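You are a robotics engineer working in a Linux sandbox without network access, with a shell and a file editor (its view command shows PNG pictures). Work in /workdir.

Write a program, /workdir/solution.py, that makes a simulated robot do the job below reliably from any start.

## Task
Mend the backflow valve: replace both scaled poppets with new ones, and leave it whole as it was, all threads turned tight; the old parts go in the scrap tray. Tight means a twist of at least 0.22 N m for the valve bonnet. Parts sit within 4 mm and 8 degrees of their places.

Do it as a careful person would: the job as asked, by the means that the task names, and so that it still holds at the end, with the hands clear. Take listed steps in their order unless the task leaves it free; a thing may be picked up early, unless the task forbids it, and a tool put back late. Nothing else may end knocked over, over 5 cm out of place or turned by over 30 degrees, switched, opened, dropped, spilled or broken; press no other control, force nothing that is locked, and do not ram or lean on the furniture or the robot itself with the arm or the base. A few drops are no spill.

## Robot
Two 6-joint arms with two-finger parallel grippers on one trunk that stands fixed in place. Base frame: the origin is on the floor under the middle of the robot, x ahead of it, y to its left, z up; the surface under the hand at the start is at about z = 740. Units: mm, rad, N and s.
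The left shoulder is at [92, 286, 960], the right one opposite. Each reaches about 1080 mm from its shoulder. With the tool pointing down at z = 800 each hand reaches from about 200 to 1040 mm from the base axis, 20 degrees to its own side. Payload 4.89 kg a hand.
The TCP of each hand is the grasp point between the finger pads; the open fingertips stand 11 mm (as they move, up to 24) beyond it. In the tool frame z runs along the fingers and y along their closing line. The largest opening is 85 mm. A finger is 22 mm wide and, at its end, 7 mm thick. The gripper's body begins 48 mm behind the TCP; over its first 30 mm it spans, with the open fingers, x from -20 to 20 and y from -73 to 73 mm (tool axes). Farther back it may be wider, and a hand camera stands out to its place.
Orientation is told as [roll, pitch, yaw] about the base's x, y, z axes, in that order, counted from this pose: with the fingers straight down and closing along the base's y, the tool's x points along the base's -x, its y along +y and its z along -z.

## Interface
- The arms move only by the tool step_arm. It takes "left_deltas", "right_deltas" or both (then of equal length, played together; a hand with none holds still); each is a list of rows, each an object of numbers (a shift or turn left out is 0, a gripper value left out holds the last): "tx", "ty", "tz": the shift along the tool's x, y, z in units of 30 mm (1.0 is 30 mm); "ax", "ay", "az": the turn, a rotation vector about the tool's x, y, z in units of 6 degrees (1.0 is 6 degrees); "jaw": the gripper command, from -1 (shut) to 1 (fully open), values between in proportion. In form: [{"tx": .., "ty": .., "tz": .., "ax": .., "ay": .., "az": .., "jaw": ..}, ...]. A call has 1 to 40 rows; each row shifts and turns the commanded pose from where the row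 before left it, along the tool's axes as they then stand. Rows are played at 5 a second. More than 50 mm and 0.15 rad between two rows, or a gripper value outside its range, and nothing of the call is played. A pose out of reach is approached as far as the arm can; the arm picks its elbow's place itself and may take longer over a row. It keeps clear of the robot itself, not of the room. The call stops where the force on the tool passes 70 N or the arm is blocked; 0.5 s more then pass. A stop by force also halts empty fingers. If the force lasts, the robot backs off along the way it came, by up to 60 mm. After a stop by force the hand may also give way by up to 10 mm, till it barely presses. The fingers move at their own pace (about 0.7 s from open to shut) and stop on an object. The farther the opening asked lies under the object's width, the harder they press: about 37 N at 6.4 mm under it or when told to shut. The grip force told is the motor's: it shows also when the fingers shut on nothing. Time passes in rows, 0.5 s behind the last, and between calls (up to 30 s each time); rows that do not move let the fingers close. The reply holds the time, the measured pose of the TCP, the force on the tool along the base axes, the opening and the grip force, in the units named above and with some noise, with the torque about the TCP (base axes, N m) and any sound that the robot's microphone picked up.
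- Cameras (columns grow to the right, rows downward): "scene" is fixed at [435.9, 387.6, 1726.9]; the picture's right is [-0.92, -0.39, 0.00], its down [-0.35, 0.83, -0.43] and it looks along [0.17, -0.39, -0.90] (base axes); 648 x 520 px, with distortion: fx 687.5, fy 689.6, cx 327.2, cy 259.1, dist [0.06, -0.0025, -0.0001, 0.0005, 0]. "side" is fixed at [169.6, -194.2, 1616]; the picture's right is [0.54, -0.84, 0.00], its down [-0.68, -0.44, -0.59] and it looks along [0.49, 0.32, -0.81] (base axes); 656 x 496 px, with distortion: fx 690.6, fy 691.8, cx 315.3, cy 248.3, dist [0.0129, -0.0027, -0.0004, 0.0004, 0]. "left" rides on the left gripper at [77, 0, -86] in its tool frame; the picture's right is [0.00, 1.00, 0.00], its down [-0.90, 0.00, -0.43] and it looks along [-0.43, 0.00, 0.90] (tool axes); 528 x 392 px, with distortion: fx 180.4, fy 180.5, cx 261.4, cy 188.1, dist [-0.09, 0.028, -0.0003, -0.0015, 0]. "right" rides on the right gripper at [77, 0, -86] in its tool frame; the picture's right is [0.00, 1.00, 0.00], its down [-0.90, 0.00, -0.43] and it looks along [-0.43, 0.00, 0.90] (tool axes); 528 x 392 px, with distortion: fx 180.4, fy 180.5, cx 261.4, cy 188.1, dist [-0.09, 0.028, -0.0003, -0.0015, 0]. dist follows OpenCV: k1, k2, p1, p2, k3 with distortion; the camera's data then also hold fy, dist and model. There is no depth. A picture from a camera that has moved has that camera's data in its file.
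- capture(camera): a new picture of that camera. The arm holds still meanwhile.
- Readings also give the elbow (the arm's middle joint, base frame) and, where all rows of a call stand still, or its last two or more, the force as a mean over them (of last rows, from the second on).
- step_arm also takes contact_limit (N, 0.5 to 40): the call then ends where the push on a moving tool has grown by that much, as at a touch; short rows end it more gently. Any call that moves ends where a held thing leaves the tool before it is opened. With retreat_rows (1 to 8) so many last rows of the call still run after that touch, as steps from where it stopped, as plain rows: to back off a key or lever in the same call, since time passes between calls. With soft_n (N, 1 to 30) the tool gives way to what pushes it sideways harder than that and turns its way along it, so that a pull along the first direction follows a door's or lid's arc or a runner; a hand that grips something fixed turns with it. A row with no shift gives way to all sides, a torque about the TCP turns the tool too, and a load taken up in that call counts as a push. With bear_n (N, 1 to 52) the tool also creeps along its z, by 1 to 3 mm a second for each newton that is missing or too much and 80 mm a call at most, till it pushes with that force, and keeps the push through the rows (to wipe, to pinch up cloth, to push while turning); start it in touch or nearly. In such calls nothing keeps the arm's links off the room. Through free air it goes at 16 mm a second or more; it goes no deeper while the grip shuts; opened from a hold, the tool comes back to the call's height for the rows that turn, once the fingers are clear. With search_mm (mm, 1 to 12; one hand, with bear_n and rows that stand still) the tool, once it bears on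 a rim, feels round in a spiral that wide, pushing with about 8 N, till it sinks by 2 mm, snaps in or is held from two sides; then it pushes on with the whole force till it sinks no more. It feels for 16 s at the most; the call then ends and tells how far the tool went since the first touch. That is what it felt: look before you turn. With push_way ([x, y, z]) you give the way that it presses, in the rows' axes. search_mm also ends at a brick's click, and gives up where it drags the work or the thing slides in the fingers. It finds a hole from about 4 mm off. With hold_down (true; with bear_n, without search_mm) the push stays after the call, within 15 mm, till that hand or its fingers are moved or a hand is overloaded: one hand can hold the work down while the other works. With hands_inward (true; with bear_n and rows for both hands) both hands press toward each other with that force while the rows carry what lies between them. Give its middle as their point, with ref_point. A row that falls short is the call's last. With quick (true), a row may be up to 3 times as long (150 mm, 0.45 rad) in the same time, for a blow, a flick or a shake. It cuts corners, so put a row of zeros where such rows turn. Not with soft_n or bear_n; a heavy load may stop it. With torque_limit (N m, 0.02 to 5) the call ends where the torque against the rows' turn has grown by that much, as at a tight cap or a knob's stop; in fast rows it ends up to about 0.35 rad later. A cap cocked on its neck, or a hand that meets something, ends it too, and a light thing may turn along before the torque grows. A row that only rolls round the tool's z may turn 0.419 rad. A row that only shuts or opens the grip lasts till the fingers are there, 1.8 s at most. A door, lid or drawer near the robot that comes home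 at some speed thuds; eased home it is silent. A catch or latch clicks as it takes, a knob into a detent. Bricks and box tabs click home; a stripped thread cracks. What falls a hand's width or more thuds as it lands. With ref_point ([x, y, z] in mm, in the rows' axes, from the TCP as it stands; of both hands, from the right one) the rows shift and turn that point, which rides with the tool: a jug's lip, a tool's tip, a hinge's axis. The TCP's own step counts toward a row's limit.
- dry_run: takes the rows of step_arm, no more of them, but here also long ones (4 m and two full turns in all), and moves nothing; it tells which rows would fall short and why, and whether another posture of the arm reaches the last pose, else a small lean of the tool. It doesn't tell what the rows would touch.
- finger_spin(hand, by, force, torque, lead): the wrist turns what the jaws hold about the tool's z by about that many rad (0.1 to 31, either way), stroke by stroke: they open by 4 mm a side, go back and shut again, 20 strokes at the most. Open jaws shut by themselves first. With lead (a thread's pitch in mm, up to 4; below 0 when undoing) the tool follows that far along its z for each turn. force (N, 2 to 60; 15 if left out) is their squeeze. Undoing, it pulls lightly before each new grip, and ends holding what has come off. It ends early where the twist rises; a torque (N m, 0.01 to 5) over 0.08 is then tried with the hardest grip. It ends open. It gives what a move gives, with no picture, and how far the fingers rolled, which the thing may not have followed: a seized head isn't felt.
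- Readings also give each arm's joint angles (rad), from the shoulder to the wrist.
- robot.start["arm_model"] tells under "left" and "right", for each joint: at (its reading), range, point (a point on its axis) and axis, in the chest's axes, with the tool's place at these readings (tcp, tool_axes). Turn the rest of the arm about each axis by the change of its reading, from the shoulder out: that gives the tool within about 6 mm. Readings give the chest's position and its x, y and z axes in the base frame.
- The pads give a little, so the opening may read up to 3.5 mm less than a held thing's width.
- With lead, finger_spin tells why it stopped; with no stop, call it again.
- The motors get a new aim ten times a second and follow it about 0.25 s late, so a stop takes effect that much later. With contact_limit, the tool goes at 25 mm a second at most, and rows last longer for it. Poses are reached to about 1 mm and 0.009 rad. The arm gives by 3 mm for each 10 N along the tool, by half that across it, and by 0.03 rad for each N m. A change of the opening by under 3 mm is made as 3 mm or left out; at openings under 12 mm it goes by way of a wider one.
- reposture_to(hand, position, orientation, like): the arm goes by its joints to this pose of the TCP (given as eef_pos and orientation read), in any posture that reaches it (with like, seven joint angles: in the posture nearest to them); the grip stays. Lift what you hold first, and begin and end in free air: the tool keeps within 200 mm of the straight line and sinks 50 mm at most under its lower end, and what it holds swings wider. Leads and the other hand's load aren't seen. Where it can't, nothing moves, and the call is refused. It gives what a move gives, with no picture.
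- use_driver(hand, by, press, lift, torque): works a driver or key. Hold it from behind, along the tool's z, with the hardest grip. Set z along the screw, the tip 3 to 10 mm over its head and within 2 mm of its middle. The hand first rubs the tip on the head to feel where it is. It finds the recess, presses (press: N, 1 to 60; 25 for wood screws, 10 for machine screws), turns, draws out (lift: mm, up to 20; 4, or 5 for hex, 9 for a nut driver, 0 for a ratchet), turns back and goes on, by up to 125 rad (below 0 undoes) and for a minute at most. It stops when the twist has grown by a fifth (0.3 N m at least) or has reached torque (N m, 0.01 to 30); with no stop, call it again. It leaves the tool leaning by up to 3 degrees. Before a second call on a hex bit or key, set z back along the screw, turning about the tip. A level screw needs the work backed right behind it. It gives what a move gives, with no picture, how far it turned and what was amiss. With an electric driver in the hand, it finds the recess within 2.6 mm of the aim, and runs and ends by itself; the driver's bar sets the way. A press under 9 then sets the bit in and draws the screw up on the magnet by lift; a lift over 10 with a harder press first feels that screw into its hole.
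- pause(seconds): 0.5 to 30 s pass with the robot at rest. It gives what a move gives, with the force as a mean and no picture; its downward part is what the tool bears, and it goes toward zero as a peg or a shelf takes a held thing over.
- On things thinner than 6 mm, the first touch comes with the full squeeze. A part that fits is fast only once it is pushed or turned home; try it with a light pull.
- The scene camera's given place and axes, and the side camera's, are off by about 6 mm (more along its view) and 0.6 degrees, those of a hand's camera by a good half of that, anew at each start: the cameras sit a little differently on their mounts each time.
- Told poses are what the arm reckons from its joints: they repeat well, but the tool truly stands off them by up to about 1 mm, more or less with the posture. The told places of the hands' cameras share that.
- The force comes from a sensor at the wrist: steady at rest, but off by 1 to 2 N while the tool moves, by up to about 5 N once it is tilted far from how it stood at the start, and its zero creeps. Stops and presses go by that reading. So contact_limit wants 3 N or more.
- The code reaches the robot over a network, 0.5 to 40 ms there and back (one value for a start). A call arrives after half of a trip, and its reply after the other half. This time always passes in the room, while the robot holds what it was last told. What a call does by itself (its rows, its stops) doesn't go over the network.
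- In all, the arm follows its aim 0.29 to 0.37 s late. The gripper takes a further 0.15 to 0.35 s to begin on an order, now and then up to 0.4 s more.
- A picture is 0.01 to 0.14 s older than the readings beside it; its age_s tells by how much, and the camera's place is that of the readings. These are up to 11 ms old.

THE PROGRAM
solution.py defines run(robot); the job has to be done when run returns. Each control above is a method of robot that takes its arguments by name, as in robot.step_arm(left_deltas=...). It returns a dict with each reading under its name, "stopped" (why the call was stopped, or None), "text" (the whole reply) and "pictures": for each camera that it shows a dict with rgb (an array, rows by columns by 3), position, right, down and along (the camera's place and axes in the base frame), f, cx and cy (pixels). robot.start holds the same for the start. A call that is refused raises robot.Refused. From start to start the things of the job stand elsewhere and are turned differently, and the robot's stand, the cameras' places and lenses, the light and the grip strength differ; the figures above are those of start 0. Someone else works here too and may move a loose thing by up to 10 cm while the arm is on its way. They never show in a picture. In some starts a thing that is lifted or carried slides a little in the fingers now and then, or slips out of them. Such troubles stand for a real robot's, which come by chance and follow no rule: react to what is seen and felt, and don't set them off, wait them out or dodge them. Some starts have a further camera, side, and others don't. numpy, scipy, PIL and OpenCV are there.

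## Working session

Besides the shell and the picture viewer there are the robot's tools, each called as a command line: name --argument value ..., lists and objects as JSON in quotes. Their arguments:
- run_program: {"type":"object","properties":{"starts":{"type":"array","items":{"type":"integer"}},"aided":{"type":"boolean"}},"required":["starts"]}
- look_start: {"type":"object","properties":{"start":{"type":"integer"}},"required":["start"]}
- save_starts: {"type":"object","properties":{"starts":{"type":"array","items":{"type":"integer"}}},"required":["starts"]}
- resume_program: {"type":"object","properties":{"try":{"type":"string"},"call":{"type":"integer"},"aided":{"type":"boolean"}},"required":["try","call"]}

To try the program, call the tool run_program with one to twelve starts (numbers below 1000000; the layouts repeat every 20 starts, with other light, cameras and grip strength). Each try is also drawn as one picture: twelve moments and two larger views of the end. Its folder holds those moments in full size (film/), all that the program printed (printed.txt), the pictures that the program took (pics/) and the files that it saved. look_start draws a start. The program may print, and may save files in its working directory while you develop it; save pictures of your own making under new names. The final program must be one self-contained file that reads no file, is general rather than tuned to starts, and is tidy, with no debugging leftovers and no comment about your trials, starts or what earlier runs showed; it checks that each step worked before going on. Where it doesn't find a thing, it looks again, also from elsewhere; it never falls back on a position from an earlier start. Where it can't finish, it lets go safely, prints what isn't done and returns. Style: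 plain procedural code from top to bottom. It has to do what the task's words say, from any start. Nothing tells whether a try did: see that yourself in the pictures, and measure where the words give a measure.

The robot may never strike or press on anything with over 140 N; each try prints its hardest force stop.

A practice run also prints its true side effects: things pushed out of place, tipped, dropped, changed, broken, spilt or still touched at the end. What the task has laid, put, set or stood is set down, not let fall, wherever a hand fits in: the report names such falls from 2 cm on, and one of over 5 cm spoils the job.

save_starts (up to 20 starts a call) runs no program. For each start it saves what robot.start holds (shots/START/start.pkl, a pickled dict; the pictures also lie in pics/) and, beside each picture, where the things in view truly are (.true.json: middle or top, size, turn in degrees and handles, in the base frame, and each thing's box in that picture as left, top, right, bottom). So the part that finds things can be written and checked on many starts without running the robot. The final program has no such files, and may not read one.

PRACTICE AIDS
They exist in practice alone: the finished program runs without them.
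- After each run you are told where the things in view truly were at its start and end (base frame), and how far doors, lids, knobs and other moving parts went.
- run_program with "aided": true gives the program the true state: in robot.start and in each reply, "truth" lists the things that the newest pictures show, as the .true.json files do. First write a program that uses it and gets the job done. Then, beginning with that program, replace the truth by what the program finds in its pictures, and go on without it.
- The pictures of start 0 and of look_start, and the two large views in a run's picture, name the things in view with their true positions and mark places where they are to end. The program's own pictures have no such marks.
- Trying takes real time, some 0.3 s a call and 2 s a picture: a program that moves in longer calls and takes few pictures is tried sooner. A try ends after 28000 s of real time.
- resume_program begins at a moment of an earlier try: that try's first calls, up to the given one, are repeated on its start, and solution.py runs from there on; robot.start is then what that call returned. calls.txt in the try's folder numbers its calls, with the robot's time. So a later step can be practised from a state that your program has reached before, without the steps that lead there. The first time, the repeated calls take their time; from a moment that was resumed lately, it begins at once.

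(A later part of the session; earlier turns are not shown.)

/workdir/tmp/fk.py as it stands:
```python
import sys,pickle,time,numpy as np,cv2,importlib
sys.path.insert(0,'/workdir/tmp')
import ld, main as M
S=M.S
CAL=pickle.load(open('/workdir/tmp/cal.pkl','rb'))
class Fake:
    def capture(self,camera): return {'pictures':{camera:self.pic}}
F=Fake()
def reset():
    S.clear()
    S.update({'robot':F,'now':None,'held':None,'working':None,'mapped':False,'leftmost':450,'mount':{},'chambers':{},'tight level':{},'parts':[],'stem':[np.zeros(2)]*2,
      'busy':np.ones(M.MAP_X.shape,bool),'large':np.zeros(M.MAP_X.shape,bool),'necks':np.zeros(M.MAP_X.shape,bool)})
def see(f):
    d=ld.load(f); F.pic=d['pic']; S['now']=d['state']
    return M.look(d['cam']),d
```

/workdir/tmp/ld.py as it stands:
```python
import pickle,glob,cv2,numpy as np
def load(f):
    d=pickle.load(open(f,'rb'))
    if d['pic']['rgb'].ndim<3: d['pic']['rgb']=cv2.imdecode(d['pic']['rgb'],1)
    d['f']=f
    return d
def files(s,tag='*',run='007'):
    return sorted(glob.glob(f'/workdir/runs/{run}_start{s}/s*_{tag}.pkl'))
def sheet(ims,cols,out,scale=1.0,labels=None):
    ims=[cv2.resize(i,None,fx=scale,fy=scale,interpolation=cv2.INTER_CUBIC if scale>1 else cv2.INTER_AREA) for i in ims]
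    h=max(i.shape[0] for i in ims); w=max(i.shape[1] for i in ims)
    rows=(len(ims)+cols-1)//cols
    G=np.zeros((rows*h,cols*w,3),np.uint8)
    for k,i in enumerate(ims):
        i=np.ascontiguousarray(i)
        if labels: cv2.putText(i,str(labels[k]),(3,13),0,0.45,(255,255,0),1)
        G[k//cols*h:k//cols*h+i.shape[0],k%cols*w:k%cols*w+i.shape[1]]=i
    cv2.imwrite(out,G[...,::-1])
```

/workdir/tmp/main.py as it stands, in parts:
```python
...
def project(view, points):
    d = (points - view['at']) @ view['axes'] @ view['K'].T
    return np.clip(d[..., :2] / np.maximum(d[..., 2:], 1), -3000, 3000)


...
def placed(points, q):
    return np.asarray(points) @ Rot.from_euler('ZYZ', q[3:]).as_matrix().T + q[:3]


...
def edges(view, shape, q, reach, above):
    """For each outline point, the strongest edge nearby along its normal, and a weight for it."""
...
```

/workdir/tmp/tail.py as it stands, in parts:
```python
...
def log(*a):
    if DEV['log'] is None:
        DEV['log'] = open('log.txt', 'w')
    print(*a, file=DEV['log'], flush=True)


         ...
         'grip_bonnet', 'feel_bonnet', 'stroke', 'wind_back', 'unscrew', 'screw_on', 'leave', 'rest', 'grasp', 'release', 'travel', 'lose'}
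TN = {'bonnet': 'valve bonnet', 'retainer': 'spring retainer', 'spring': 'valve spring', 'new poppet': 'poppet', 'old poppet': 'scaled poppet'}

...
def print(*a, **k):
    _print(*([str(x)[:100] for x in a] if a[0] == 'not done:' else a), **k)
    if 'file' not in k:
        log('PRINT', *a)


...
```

```bash
cd /workdir/runs; f(){ grep -B$3 -A$4 "$2" 014_start$1/log.txt | sed 's/np.float64//g; s/array//g; s/, /,/g; s/stopped in row/st/; s/(left hand)//; s/o \[[^]]*\] j [^ ]*//; s/; the commanded.*//; s/; \.\. the row.*//' | cut -c1-150; echo; }; for s in 19 148 143 18 103; do echo == $s; f $s "PRINT.*slipped out" 6 0 | grep -v -E "PIC|fit|lose"; done
```

```text
== 19
#89 unscrew>stroke l 126.8 p [694.2,-114.9,859.6]  F [0.6,-0.3,0.4] T -0.03 w 38.9 | 
#90 unscrew l 127.9 p [694.2,-114.5,867.4]  F [0.1,-0.2,-3.2] T -0.01 w 38.9 | 
#91 unscrew>grasp l 128.7 p [694.2,-114.6,868.0]  F [0.4,-0.3,-3.4] T -0.02 w 38.9 | 
   GRASP bonnet 0 38.9 [ 0.1 -0.  33.7]
#92 put_on_table>travel l 129.9 p [693.8,-114.7,939.6]  F [0.1,-0.1,0.1] T -0.03 w 0.0 | st 4 : the held thing left the tool
PRINT the bonnet slipped out of the fingers

== 148
#475 unscrew>stroke l 727.1 p [594.2,-35.6,858.9]  F [-1.4,2.1,-1.6] T -0.01 w 39.2 | 
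#476 unscrew l 728.1 p [594.6,-36.7,867.2]  F [0.1,0.3,-3.7] T 0.01 w 39.2 | 
#477 unscrew>grasp l 729.0 p [594.7,-36.6,868.3]  F [0.6,0.2,-3.5] T 0.02 w 39.2 | 
   GRASP bonnet 1 39.2 [ 0.1 -0.  33.7]
#478 screw_on>travel l 730.1 p [594.3,-35.9,939.7]  F [0.1,0.2,-0.3] T 0.01 w 27.5 | st 4 : the held thing left the tool
PRINT the bonnet slipped out of the fingers

== 143
#376 take_from_table>grasp l 556.0 p [499.0,202.2,787.9]  F [0.2,-0.7,0.2] T 0.0 w 20.4 | 
   GRASP spring 1 20.4 [-0.1 -0.  29.1]
#377 put_in_valve>travel l 557.9 p [498.9,202.1,940.3]  F [0.3,-0.5,-0.6] T 0.0 w 20.4 | 
#378 put_in_valve>travel l 559.9 p [691.3,17.6,939.6]  F [-0.5,-0.4,0.5] T 0.02 w 0.0 | heard: thud / st 8 : the held thing left the tool
PRINT the spring slipped out of the fingers

== 18
#360 take_from_table>grasp l 551.9 p [496.9,15.1,789.9]  F [-1.0,0.3,-0.3] T 0.02 w 39.2 | 
   GRASP bonnet 0 39.2 [ 0.7 -0.  33.6]
#361 screw_on>travel l 553.8 p [497.3,14.2,939.5]  F [-0.7,0.1,-3.7] T 0.02 w 39.2 | 
#362 screw_on>travel l 555.1 p [497.5,14.2,939.5]  F [-0.7,0.5,-4.3] T 0.01 w 39.2 | 
#363 screw_on>travel l 556.3 p [609.7,-45.2,939.7]  F [0.1,0.1,-0.3] T 0.02 w 0.0 | heard: thud / st 4 : the held thing left the tool
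PRINT the bonnet slipped out of the fingers
--
#425 take_from_table>grasp l 668.3 p [484.9,110.1,789.7]  F [-0.7,-0.5,0.4] T -0.02 w 38.9 | 
   GRASP bonnet 1 38.9 [-0.5 -0.  33.5]
#426 screw_on>travel l 669.7 p [485.4,110.8,928.3]  F [-0.4,0.1,-0.9] T 0.01 w 20.8 | st 5 : the held thing left the tool
PRINT the bonnet slipped out of the fingers

== 103
#149 unscrew>stroke l 230.5 p [695.4,14.2,859.4]  F [-0.6,-0.2,0.0] T 0.0 w 38.9 | 
#150 unscrew l 231.6 p [695.0,14.4,867.2]  F [-0.4,0.0,-3.8] T 0.0 w 38.9 | 
#151 unscrew>grasp l 232.5 p [694.9,14.4,867.4]  F [-0.4,0.0,-3.5] T 0.01 w 38.9 | 
   GRASP bonnet 1 38.9 [-0.1  0.  33.7]
#152 put_on_table>travel l 233.7 p [695.1,14.5,939.1]  F [-0.8,0.2,0.0] T 0.0 w 16.5 | st 4 : the held thing left the tool
PRINT the bonnet slipped out of the fingers
```

```bash
cd /workdir/tmp; cat > u9.py <<'E'
from fk import *
import re
ims=[];lab=[]
for s,name in ((19,'valve bonnet'),(148,'valve bonnet'),(143,'valve spring')):
    L=open(f'/workdir/runs/014_start{s}/log.txt').read()
    L=L[L.index('slipped out'):]
    ns=[int(n) for n in re.findall(r'PIC (\d+)',L)]
    got=[]
    for n in ns[:6]:
        f=glob.glob(f'/workdir/runs/014_start{s}/s{n:03d}_*')[0] if (glob:=__import__('glob')) else 0
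        d=ld.load(f)
        if d['cam'] in got or d['cam']=='right': continue
        got.append(d['cam'])
        reset(); S['mapped']=True; S['mount']=d['mount']
        v,d=see(f)
        c=np.mean(d['valve'][0],0)+[0,0,50]
        u=M.project(v,c).astype(int)
        ims.append(np.pad(v['rgb'].astype(np.uint8),((200,200),(200,200),(0,0)))[u[1]+120:u[1]+280,u[0]+90:u[0]+310]); lab.append((s,d['cam']))
        if d['cam']=='left': print(s,c.round(),[(t['name'],t['centre'],t['tilt']) for t in d['truth'] if 'centre' in t and np.linalg.norm(np.array(t['centre'][:2])-c[:2])<110])
ld.sheet(ims,3,'c.png',2.4,lab)
E
python u9.py
```

```text
19 [694. -76. 795.] [('valve bonnet', [695.0, -36.0, 831.0], 0), ('valve bonnet', [718.0, -126.0, 829.0], 39), ('scaled poppet', [709.0, -121.0, 821.0], 38)]
148 [595. -75. 795.] [('poppet', [596.0, -115.0, 818.0], 0), ('valve spring', [587.0, -29.0, 817.0], 38), ('spring retainer', [573.0, -18.0, 836.0], 38), ('poppet', [583.0, -26.0, 821.0], 38), ('valve spring', [597.0, -116.0, 812.0], 0), ('spring retainer', [596.0, -115.0, 838.0], 0), ('valve bonnet', [575.0, -19.0, 829.0], 38), ('valve bonnet', [595.0, -114.0, 831.0], 0)]
143 [695. -25. 795.] [('poppet', [695.0, -64.0, 818.0], 0), ('valve spring', [654.0, 54.0, 766.0], 0), ('poppet', [695.0, 14.0, 818.0], 0), ('valve spring', [696.0, -64.0, 812.0], 0)]
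```

View /workdir/tmp/c.png

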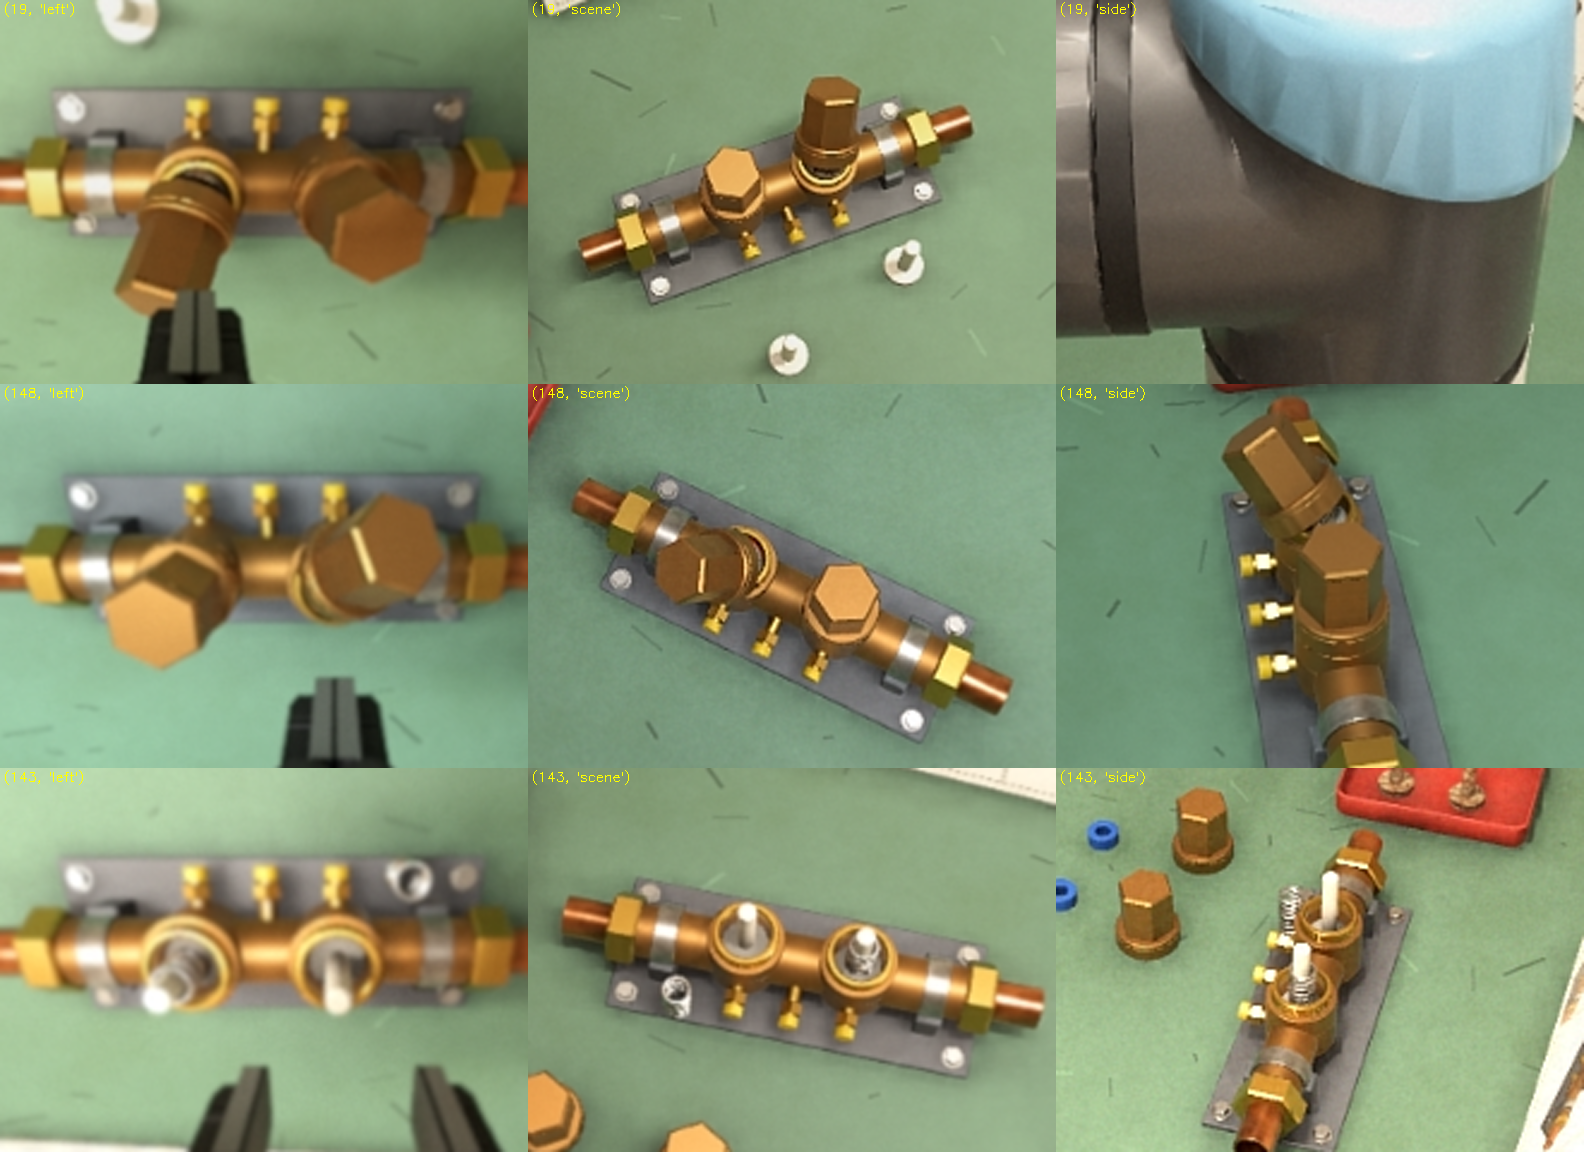

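```bash
cd /workdir/runs; for s in 17 18 19 100 101 102 103 104 105 106 143 148; do echo $s $(grep -E "CHAMBERS" 014_start$s/log.txt) $(grep FEEL 014_start$s/log.txt | awk '{printf "%.1f ", $2}' | cut -c1-130); done; cd ../tmp; cat > u10.py <<'E'
from fk import *
import re,glob
ims=[];lab=[]
for s in (100,101,104,105,143,18):
    L=open(f'/workdir/runs/014_start{s}/log.txt').read()
    m=re.findall(r'PIC (\d+) left \S+see_cap\n   fit \[(.*?)\] \[(.*?)\] (\S+)\nPRINT the hex',L)
    for n,p,a,fit in m[:1]+m[-1:]:
        f=glob.glob(f'/workdir/runs/014_start{s}/s{int(n):03d}_*')[0]
        d=ld.load(f); reset(); S['mapped']=True; S['mount']=d['mount']; v,d=see(f)
        q=np.r_[np.array(p.split(),float),np.radians(np.array(a.split(),float))]
        u=M.project(v,q[:3]+[0,0,57]).astype(int); k=4
        im=cv2.resize(v['rgb'].astype(np.uint8)[u[1]-42:u[1]+42,u[0]-42:u[0]+42],None,fx=k,fy=k,interpolation=cv2.INTER_CUBIC)
        pts,nor,e,w=M.edges(v,M.CAP,q,1.5,-1)
        for x in M.project(v,M.placed(pts,q)): cv2.circle(im,tuple(((x-u+42.5)*k).astype(int)),1,(0,0,255),-1)
        t=min([t for t in d['truth'] if t['name']=='valve bonnet'],key=lambda t:np.linalg.norm(np.array(t['centre'][:2])-q[:2]))
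        ims.append(im); lab.append(f"{s} {fit} yaw {np.degrees(q[3]):.0f} true {(t['yaw']+120)%60-30:.0f} d{np.round(q[:2]-t['centre'][:2],1)}")
ld.sheet(ims,6,'c.png',0.85,lab)
E
python u10.py
```

```text
17 CHAMBERS [[644.63, -114.47], [644.41, -36.71]] 803.4 803.4 809.2 803.5 809.4 803.6
18 CHAMBERS [[645.93, -64.83], [645.65, 13.44]] 803.8 803.8 809.8 803.8 809.7 810.0 809.9 803.8
19 CHAMBERS [[694.12, -114.83], [694.43, -36.95]] 803.1 803.1 0.0
100 CHAMBERS [[594.27, 36.11], [594.31, 114.07]] 802.5 802.6 802.4 802.6 802.5 802.4 802.4 802.5 802.5 802.4 802.6 802.7 802.5 802.4 802.4 808.6 802.5 808.5 808.7 808.7 802.5
101 CHAMBERS [[595.68, -113.23], [595.33, -35.2]] 803.5 803.5 803.5 803.5 803.6 809.6 809.5 809.5 809.5 809.4 809.4 809.6 809.5 809.3 809.3 809.5 809.5
102 CHAMBERS [[695.06, -13.99], [695.21, 63.93]] 802.7 802.8 808.7 802.7 808.8 802.8
103 CHAMBERS [[694.57, -63.8], [694.78, 14.55]] 803.0 802.9 809.0 808.8 802.8 808.8 802.9
104 CHAMBERS [[595.08, -14.45], [594.59, 63.64]] 802.9 802.7 803.0 802.9 802.8 802.9 802.9 802.8 802.9 808.8 802.8 809.0 802.9
105 CHAMBERS [[695.62, -113.97], [695.37, -35.53]] 802.8 802.8 802.6 802.8 808.7 809.1 808.8 808.7 808.8 808.8 808.8 808.7 808.9 808.7 809.0
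106 CHAMBERS [[695.67, 35.63], [695.13, 113.55]] 802.9 803.1 803.0 808.9 803.1 809.2 803.1
143 CHAMBERS [[694.93, -63.88], [694.95, 14.06]] 803.0 802.6 802.9 802.8 802.9
148 CHAMBERS [[595.04, -114.23], [594.62, -36.36]] 802.7 802.8 802.9 802.8 808.8 802.8 808.9 808.8 0.0 0.0 0.0 0.0
```

View /workdir/tmp/c.png

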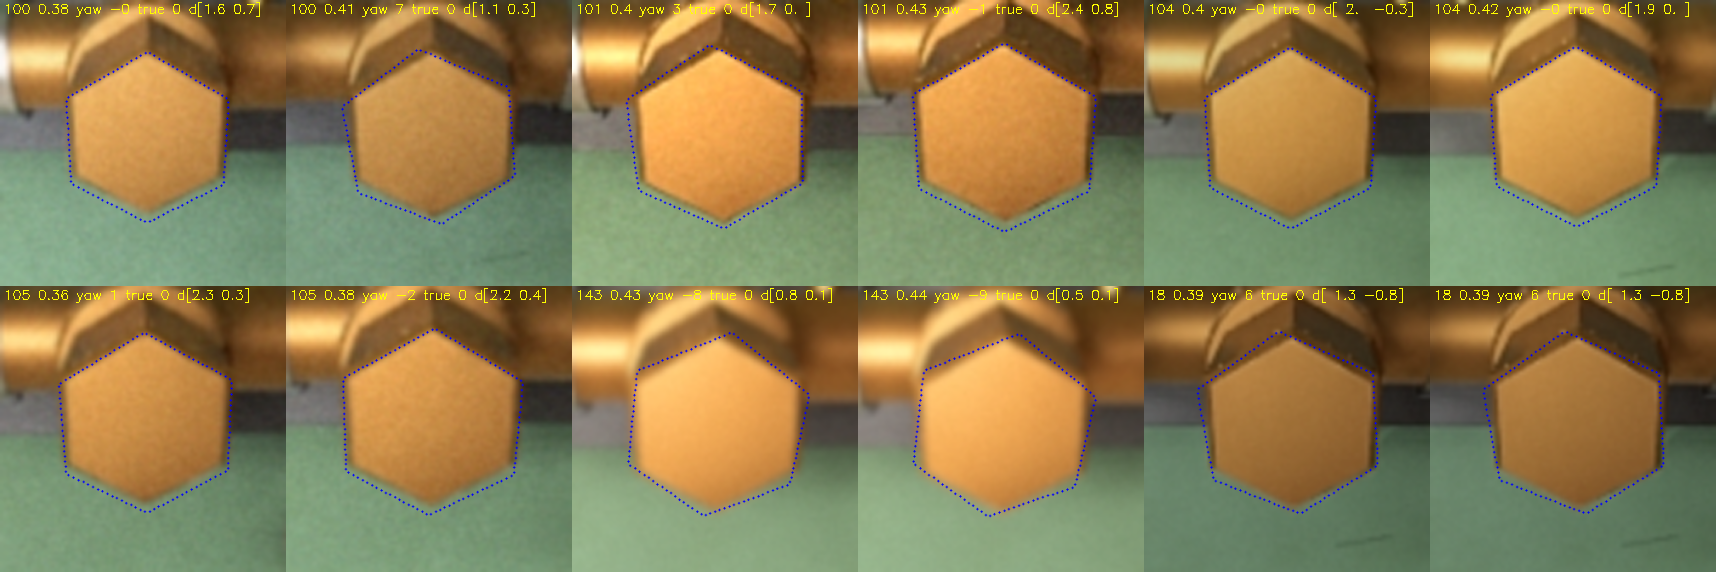

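```bash
cd /workdir; ls; ls tmp runs; wc -l tmp/main.py; sed -n 1,400p tmp/main.py
```

```text
pics
runs
shots
solution.py
start0
tmp
runs:
002_start0
003_start0
004_start0
005_start0
006_start20
006_start40
007_start1
007_start10
007_start11
007_start12
007_start2
007_start3
007_start4
007_start5
007_start6
007_start7
007_start8
007_start9
008_start2
009_start13
009_start14
013_start127
013_start13
013_start14
013_start143
013_start148
013_start15
013_start16
013_start17
013_start18
013_start19
014_start100
014_start101
014_start102
014_start103
014_start104
014_start105
014_start106
014_start143
014_start148
014_start17
014_start18
014_start19

tmp:
aid.py
base.py
c.png
c2.png
cal.pkl
camstats.pkl
crop.py
e1.py
e2.py
e3.py
e4.py
e5.py
fk.py
g.png
g2.png
grid.py
ld.py
m_left.png
m_right.png
m_scene.png
m_side.png
main.py
mk.sh
mont.py
o1
o2
t1.py
t2.py
t3.py
t4.py
t4b.py
t5.py
t6.py
tail.py
u1.py
u10.py
u2.py
u3.py
u4.py
u5.py
u6.py
u7.py
u8.py
u9.py
vis.py
vis2.py
1096 tmp/main.py
"""Mend the backflow valve: open both chambers, scrap the scaled poppets, fit new ones, close it tight.

Lengths are in mm, angles in rad. A part's pose q is [x, y, z of its foot, azimuth, tilt, spin].
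"""
import cv2
import numpy as np
from scipy.ndimage import gaussian_filter1d
from scipy.optimize import least_squares
from scipy.spatial.transform import Rotation as Rot

TABLE = 740.0
CARRY = TABLE + 200             # a held part clears the valve
HIGH = TABLE + 310              # the fingers clear the leaflet
SIDE = {'left': 1, 'right': -1}
REST = {'left': (430, 390), 'right': (430, -480)}       # a wall runs along the table's left edge
CELL = 4.0
MAP_X, MAP_Y = np.meshgrid(np.arange(100, 1100, CELL), np.arange(-750, 750, CELL), indexing='ij')
TIPS = 23.0                     # the shut fingertips stand so far beyond the TCP
FLAT = np.pi / 3                # from one flat of the bonnet's hexagon to the next
PITCH = 2.0
SPACING = 78.0                  # between the chambers
TIGHT = 0.33                    # N m, well over the 0.22 asked for

# Colours as ranges of log(red / green) and log(blue / green), counted from the mat's.
BRASS = (0.05, 1.1, -2.0, -0.12)
WHITE = (0.07, 0.4, -0.06, 0.36)
BROWN = (0.28, 0.85, -0.4, 0.05)
BLUE = (-2.0, 0.15, 0.3, 3.0)
RED = (0.8, 3.0, -0.3, 0.4)

S = {}


class Trouble(Exception):
    """A step went wrong in a way that another attempt may mend."""


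class Unfinished(Exception):
    """The job cannot go on."""


def solid(sides, *rings):
    """Corners of a convex solid about z, from its rings (radius, height)."""
    a = np.arange(sides) * 2 * np.pi / sides
    return np.vstack([np.c_[r * np.cos(a), r * np.sin(a), np.full(sides, z)] for r, z in rings])


CAP = [solid(6, (22.5, 55.4), (21.1, 56.9))]
STEM = [solid(16, (6, 50), (6, 66))]
POPPET = [solid(24, (16, 6), (16, 8)), solid(16, (6.1, 8), (6.1, 66.5))]

# hold: TCP over the foot; width: between the pads; seat, entry: the foot's height over the table
# when the part is home and just before it goes in; lying: its tilt and its grasp place on its side.
KINDS = {
    'bonnet': dict(shape=[solid(24, (26.3, 0), (26.3, 14)), solid(6, (22.5, 14), (22.5, 55.4), (21.1, 56.9))],
                   colour=BRASS, height=58, hold=50, width=39, opening=56, seat=68, entry=132, lying=(1.70, 38)),
    'retainer': dict(shape=[solid(24, (13.3, 0), (13.3, 12))],
                     colour=BLUE, height=12, hold=25, width=26.5, opening=45, seat=92, entry=128, lying=(1.57, 6)),
    'spring': dict(shape=[solid(16, (9.6, 1.5), (9.6, 37.2))],
                   colour=WHITE, height=40, hold=48, width=20.4, opening=40, seat=52, entry=128, lying=(1.57, 24)),
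    'old poppet': dict(shape=POPPET,
                       colour=BROWN, height=68, hold=66, width=12, opening=35, seat=44, entry=92, lying=(1.73, 42)),
    'new poppet': dict(shape=POPPET,
                       colour=WHITE, height=68, hold=66, width=12, opening=35, seat=44, entry=92, lying=(1.73, 42)),
}


# ---------------------------------------------------------------- moving the arms

def wrap(angle, period=2 * np.pi):
    return (angle + period / 2) % period - period / 2


def down(yaw=0.0, lean=0.0):
    """Fingers down and turned by yaw; a positive lean raises the camera's side."""
    return Rot.from_euler('yz', [lean, yaw]).as_matrix() @ np.diag([-1.0, 1.0, -1.0])


def pose(hand):
    now = S['now']
    return np.array(now[hand + '_eef_pos'], float), Rot.from_euler('xyz', now[hand + '_orientation']).as_matrix() @ down()


def yaw_of(hand):
    """The hand's yaw, counted through the wrist's whole range."""
    joints = S['now'][hand + '_joint angles']
    rough = SIDE[hand] * (joints[6] - joints[0])
    return rough + wrap(S['now'][hand + '_orientation'][2] - rough)


def wrist_room(hand):
    """How far the wrist can still yaw, either way."""
    turned = SIDE[hand] * S['now'][hand + '_joint angles'][6]
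    return -3.0 - turned, 3.0 - turned


def row(shift, turn):
    return dict(zip(('tx', 'ty', 'tz', 'ax', 'ay', 'az'), map(float, np.r_[shift / 30, turn / np.radians(6)])))


def play(hand, rows, p1, R1, follow=0.0, **options):
    """Run rows that end at p1, R1; keep track of the commanded pose and of what the hand holds."""
    p0 = S['aim'][hand][0]
    for first in range(0, len(rows), 40):
        S['now'] = S['robot'].step_arm(**{hand + '_deltas': rows[first:first + 40]}, **options)
        if S['now']['stopped']:
            break
    stopped = S['now']['stopped'] or ''
    p, R = pose(hand)
    skew = Rot.from_matrix(R @ R1.T).as_rotvec()
    S['wanted'][hand] = R1
    if stopped and 'contact_limit' in options and 'line' in stopped:
        way = (p1 - p0) / np.linalg.norm(p1 - p0)
        S['aim'][hand] = p0 + way * ((p - p0) @ way), R1
    elif stopped or np.linalg.norm(p - p1) > 4 or np.linalg.norm(skew) > 0.03:
        S['aim'][hand] = p, R
    else:
        S['aim'][hand] = p1 + follow * (p - p1), Rot.from_rotvec(0.6 * follow * skew).as_matrix() @ R1
    held = S['held']
    if held and held['hand'] == hand and ('left the tool' in stopped or S['now'][hand + '_grip_width'] < held['width'] - 9):
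        lose(hand)
    if stopped and not options:
        raise Trouble('the arm was stopped: ' + stopped)
    return bool(stopped)


def lose(hand):
    part, S['held'] = S['held']['part'], None
    xy = pose(hand)[0][:2]
    part['in valve'] = np.linalg.norm(xy - S['chambers'][part['chamber']]) < 20
    part['q'] = upright(xy)
    S['now'] = S['robot'].pause(seconds=3)
    raise Trouble('the %s slipped out of the fingers' % part['kind'])


def move(hand, p1, R1=None, opening=None, touch=None):
    """Go straight to a pose; with touch, go gently and tell whether something was met."""
    p0, R0 = S['aim'][hand]
    p1 = np.array(p1, float)
    R1 = S['wanted'][hand] if R1 is None else R1
    turn = Rot.from_matrix(R0.T @ R1).as_rotvec()
    length = np.linalg.norm(p1 - p0)
    n = max(1, int(np.ceil(max(length / (4 if touch else 45), np.linalg.norm(turn) / 0.14))))
    s = np.linspace(0, 1, n + 1)
    if length / n > 10:
        s = np.r_[s[:-1], 1 - 0.3 / n, 1 - 0.05 / n, 1]
    rows = [row((R0 @ Rot.from_rotvec(turn * a).as_matrix()).T @ (p1 - p0) * (b - a), turn * (b - a))
            for a, b in zip(s, s[1:])]
    if opening is not None:
        rows[0]['jaw'] = opening / 42.5 - 1
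    if touch:
        return play(hand, rows, p1, R1, contact_limit=touch)
    return play(hand, rows, p1, R1, follow=0.25)


def twist(hand, angle, rise=0.0, per_row=0.41, **options):
    """Yaw the upright hand about its own axis."""
    p, R = S['aim'][hand]
    n = max(1, int(np.ceil(abs(angle) / per_row)))
    rows = [row(np.array([0, 0, -rise / n]), np.array([0, 0, -angle / n]))] * n
    yaw = Rot.from_matrix(R @ down()).as_euler('xyz')[2] + angle
    stopped = play(hand, rows, p + [0, 0, rise], Rot.from_euler('z', angle).as_matrix() @ R, **options)
    S['wanted'][hand] = down(yaw_of(hand) if stopped else yaw)
    return stopped


def jaws(hand, opening):
    S['now'] = S['robot'].step_arm(**{hand + '_deltas': [{'jaw': opening / 42.5 - 1}]})
    return S['now'][hand + '_grip_width']


def rise(hand, z=CARRY):
    """Go straight up, then set the hand upright."""
    p = S['aim'][hand][0]
    if p[2] < z - 3:
        move(hand, [p[0], p[1], z])
    if S['wanted'][hand][2, 2] > -0.99:
        move(hand, S['aim'][hand][0], down(yaw_of(hand)))


def travel(hand, xy, z=CARRY, yaw=0.0, opening=None):
    """Bring the upright hand to a place, over everything on the way, with the other hand at rest."""
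    if S['working'] not in (None, hand):
        rest(S['working'])
    S['working'] = hand
    xy = np.array([xy[0], min(xy[1], S['leftmost'])])
    path = np.linspace(S['aim'][hand][0][:2], xy, 40)
    level = HIGH if at_cells(grow(heights() > 200, 10), path).any() else CARRY
    rise(hand, level)
    if abs(yaw - yaw_of(hand)) > 0.7:
        twist(hand, np.clip(yaw - yaw_of(hand), *wrist_room(hand)))
    move(hand, [*xy, max(z, level)], down(yaw), opening)
    if z < level:
        move(hand, [*xy, z], down(yaw))


def rest(hand):
    S['working'] = None
    rise(hand)
    if abs(yaw_of(hand)) > 0.7:
        twist(hand, -yaw_of(hand))
    p = S['aim'][hand][0]
    move(hand, [p[0] - 20, p[1], max(p[2], TABLE + 260)], down())
    move(hand, [*REST[hand], HIGH], down())
    S['working'] = None


def hand_for(xy):
    """The left hand, unless the place is far to the right."""
    return 'left' if xy[1] > -200 and (xy[1] > 0 or np.hypot(xy[0] - 92, xy[1] - 286) < 790) else 'right'


def in_reach(hand, *poses):
    p0, R0 = S['aim'][hand]
    rows = []
    for p, R in poses:
        rows.append(row(R0.T @ (np.array(p) - p0), Rot.from_matrix(R0.T @ R).as_rotvec()))
        p0, R0 = np.array(p), R
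    return 'every row is in reach' in S['robot'].dry_run(**{hand + '_deltas': rows})['text']


# ---------------------------------------------------------------- pictures and the map of the table

def remount(view, m):
    """Shift the camera by m[:3] and turn it by m[3:] / 500, both in its own axes."""
    return dict(view, at=view['at'] + view['axes'] @ m[:3], axes=view['axes'] @ Rot.from_rotvec(m[3:] / 500).as_matrix())


def project(view, points):
    d = (points - view['at']) @ view['axes'] @ view['K'].T
    return np.clip(d[..., :2] / np.maximum(d[..., 2:], 1), -3000, 3000)


def ground(view, pixels, z):
    """Where the rays of these pixels meet the level z."""
    pixels = np.asarray(pixels, float)
    d = np.concatenate([pixels, np.ones(pixels.shape[:-1] + (1,))], -1) @ np.linalg.inv(view['K']).T @ view['axes'].T
    return view['at'] + d * (z - view['at'][2]) / np.minimum(d[..., 2:], -1e-3)


def from_above(view, image, z=TABLE, x=MAP_X, y=MAP_Y):
    """The image laid onto the level z."""
    u = project(view, np.stack([x, y, np.full(x.shape, z)], -1)).astype(np.float32)
    return cv2.remap(image.astype(np.float32), u[..., 0], u[..., 1], cv2.INTER_LINEAR)


def silhouette(view, solids):
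    mask = np.zeros(view['rgb'].shape[:2], np.uint8)
    for points in solids:
        cv2.fillConvexPoly(mask, cv2.convexHull(np.round(project(view, points) * 8).astype(np.int32)), 1, shift=3)
    return mask > 0


def grow(mask, pixels):
    return cv2.dilate(mask.astype(np.uint8), np.ones((2 * pixels + 1,) * 2)) > 0


def coloured(view, colour):
    red, blue = view['tint'][..., 0], view['tint'][..., 1]
    return (red > colour[0]) & (red < colour[1]) & (blue > colour[2]) & (blue < colour[3]) & view['seen'] & ~view['mat']


def add_colours(view):
    """Add each pixel's tint, counted from the mat's, and tell the mat from the things on it."""
    rgb = cv2.GaussianBlur(view['rgb'], (0, 0), 0.6)
    logs = np.log(rgb + 4)
    tint = logs[..., [0, 2]] - logs[..., [1]]
    glare = rgb > 246
    green = (tint.sum(2) < -0.25) & (tint.max(2) < 0.03) & (rgb[..., 1] > 50) & ~glare[..., 1]
    if green.mean() < 0.003:
        raise Trouble('the %s camera does not see the mat' % view['camera'])
    tint -= np.median(tint[green], axis=0)
    glaring_mat = glare[..., 1] & ~glare[..., 0] & ~glare[..., 2] & (np.abs(tint[..., 0] - tint[..., 1]) < 0.12)
    tint[glare.any(2) & (rgb.min(2) > 200)] = np.mean(WHITE[:2]), np.mean(WHITE[2:])
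    tint[glaring_mat] = 0
    mat = np.median(rgb[green], axis=0)
    shade = (view['rgb'] @ mat / (mat @ mat))[..., None] * mat
    view.update(tint=tint, mat=(np.linalg.norm(tint, axis=2) < 0.11) & (rgb[..., 1] > 36),
                ink=2 * (view['rgb'] - 0.6 * shade))    # for edges: shadows count for less than colours


def past_fingers(view):
    """The pixels of a hand's camera that neither its fingers nor what they hold cover."""
    hand = view['camera']
    p, R = pose(hand)
    gap = S['now'][hand + '_grip_width'] / 2 - 3
    tips, left, right, palm = project(view, p + np.array([[11, 0, 24], [-11, -gap, 24], [-11, gap, 24], [-11, 0, 0]]) @ R.T).astype(int)
    seen = np.zeros(view['mat'].shape, bool)
    seen[:tips[1] - 8] = seen[:palm[1], left[0]:right[0]] = True
    if S['held'] and S['held']['hand'] == hand:
        seen &= ~grow(silhouette(view, [S['held']['points'] @ R.T + p]), 8)
    return seen


def look(camera):
    """Take a picture, straighten it, and bring the map up to date."""
    picture = S['robot'].capture(camera=camera)['pictures'][camera]
    K = np.array([[picture['f'], 0, picture['cx']], [0, picture.get('fy', picture['f']), picture['cy']], [0, 0, 1]])
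    rgb = cv2.undistort(np.ascontiguousarray(picture['rgb']), K, np.array(picture.get('dist', np.zeros(5)), float))
    view = dict(camera=camera, rgb=rgb.astype(np.float32), K=K, at=np.array(picture['position'], float),
                axes=np.array([picture['right'], picture['down'], picture['along']], float).T)
    view = remount(view, S['mount'].get(camera, np.zeros(6)))
    add_colours(view)
    view['seen'] = past_fingers(view) if camera in SIDE else ~grow(rgb.max(2) == 0, 1)
    if camera in SIDE or not S['mapped']:
        reach = np.hypot(MAP_X - view['at'][0], MAP_Y - view['at'][1]) < 1.3 * (view['at'][2] - TABLE)
        cells = reach & (from_above(view, view['seen']) > 0.99)
        S['busy'][cells] = from_above(view, cv2.medianBlur(view['mat'].astype(np.uint8), 3))[cells] < 0.5
    return view


def at_cells(image, points):
    i = np.clip(np.round((points[:, 0] - MAP_X[0, 0]) / CELL).astype(int), 0, MAP_X.shape[0] - 1)
    j = np.clip(np.round((points[:, 1] - MAP_Y[0, 0]) / CELL).astype(int), 0, MAP_X.shape[1] - 1)
    return image[i, j]


def heights():
    """How high things may stand on each cell of the map."""
    return np.maximum(S['busy'] * np.where(S['large'], 270, 70), S['necks'] * 122)


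def shows(view, mask, centre, radius):
    """The share of a level disc's visible area that the mask covers."""
    disc = silhouette(view, [solid(24, (radius, 0)) + centre]) & view['seen']
    return mask[disc].mean() if disc.sum() > 10 else 0.0


def blobs(view, colour, hidden, gap=1):
    """Patches of a colour that stand on the mat or in the tray; pictures on the leaflet do not."""
    mask = (coloured(view, colour) & ~hidden).astype(np.uint8)
    mask = cv2.morphologyEx(mask, cv2.MORPH_CLOSE, np.ones((2 * gap + 1,) * 2))
    mask = cv2.morphologyEx(mask, cv2.MORPH_OPEN, np.ones((3, 3)))
    floor = view['mat'] | coloured(view, RED)
    count, labels, stats, _ = cv2.connectedComponentsWithStats(mask)
    for label in np.flatnonzero(stats[1:count, cv2.CC_STAT_AREA] >= 25) + 1:
        blob = np.zeros_like(mask)
        cv2.drawContours(blob, cv2.findContours((labels == label).astype(np.uint8), cv2.RETR_EXTERNAL,
                                                cv2.CHAIN_APPROX_SIMPLE)[0], -1, 1, -1)
        ring = grow(blob, 7) & ~grow(blob, 3) & view['seen'] & ~hidden
        if ring.any() and floor[ring].mean() > 0.45:
            yield blob > 0


# ---------------------------------------------------------------- finding the parts

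def upright(xy, z=TABLE, yaw=0.0):
    return np.array([xy[0], xy[1], z, yaw, 0.0, 0.0])


def placed(points, q):
    return np.asarray(points) @ Rot.from_euler('ZYZ', q[3:]).as_matrix().T + q[:3]


def corners(kind):
    return np.vstack(KINDS[kind]['shape'] + [np.zeros((1, 3))])


def middle(kind, q):
    return placed([0, 0, KINDS[kind]['height'] / 2], q)[:2]


def outline(view, shape, q):
    """Points along the shape's outline in this view, in the part's axes, and their outward normals."""
    pixels = [project(view, placed(points, q)).astype(np.float32) for points in shape]
    hulls = [cv2.convexHull(u, returnPoints=False)[:, 0] for u in pixels]
    spots, normals = [], []
    for k, (points, u, hull) in enumerate(zip(shape, pixels, hulls)):
        others = [pixels[j][hulls[j]] for j in range(len(shape)) if j != k]
        for a, b in zip(hull, np.roll(hull, -1)):
            side = u[b] - u[a]
            length = max(np.hypot(*side), 1e-6)
            n = max(1, int(length / 1.5))
            for s in (np.arange(n) + 0.5) / n:
                if all(cv2.pointPolygonTest(other, tuple(map(float, u[a] + s * side)), True) < -1 for other in others):
                    spots.append(points[a] + s * (points[b] - points[a]))
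                    normals.append([side[1] / length, -side[0] / length])
    return np.array(spots), np.array(normals)


def edges(view, shape, q, reach, above):
    """For each outline point, the strongest edge nearby along its normal, and a weight for it."""
    points, normals = outline(view, shape, q)
    points, normals = points[points[:, 2] > above], normals[points[:, 2] > above]
    u = project(view, placed(points, q))
    t = np.arange(-reach - 2, reach + 2.01, 0.2)
    lines = (u[:, None] + t[:, None] * normals[:, None]).astype(np.float32)
    profile = cv2.remap(view['ink'], lines[..., 0], lines[..., 1], cv2.INTER_CUBIC, borderMode=cv2.BORDER_REPLICATE)
    slope = 5 * np.linalg.norm(gaussian_filter1d(profile, 3, axis=1, order=1), axis=2)
    peaks = np.where((slope >= np.roll(slope, 1, 1)) & (slope > np.roll(slope, -1, 1)), slope, 0)
    best = np.argmax(peaks * np.exp(-0.5 * (t / reach) ** 2), axis=1)
    strength = peaks[np.arange(len(u)), best]
    return points, normals, u + t[best][:, None] * normals, np.where(strength > 5, np.minimum(strength / 20, 1), 0)


def refine(views, shape, q, free, above=-1.0, reaches=(4, 3, 2, 1.5)):
    """Fit the free entries of q to the edges; give q and the share of the outline that agrees."""
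    q = np.array(q, float)
    start = q[free]
    for reach in reaches:
```

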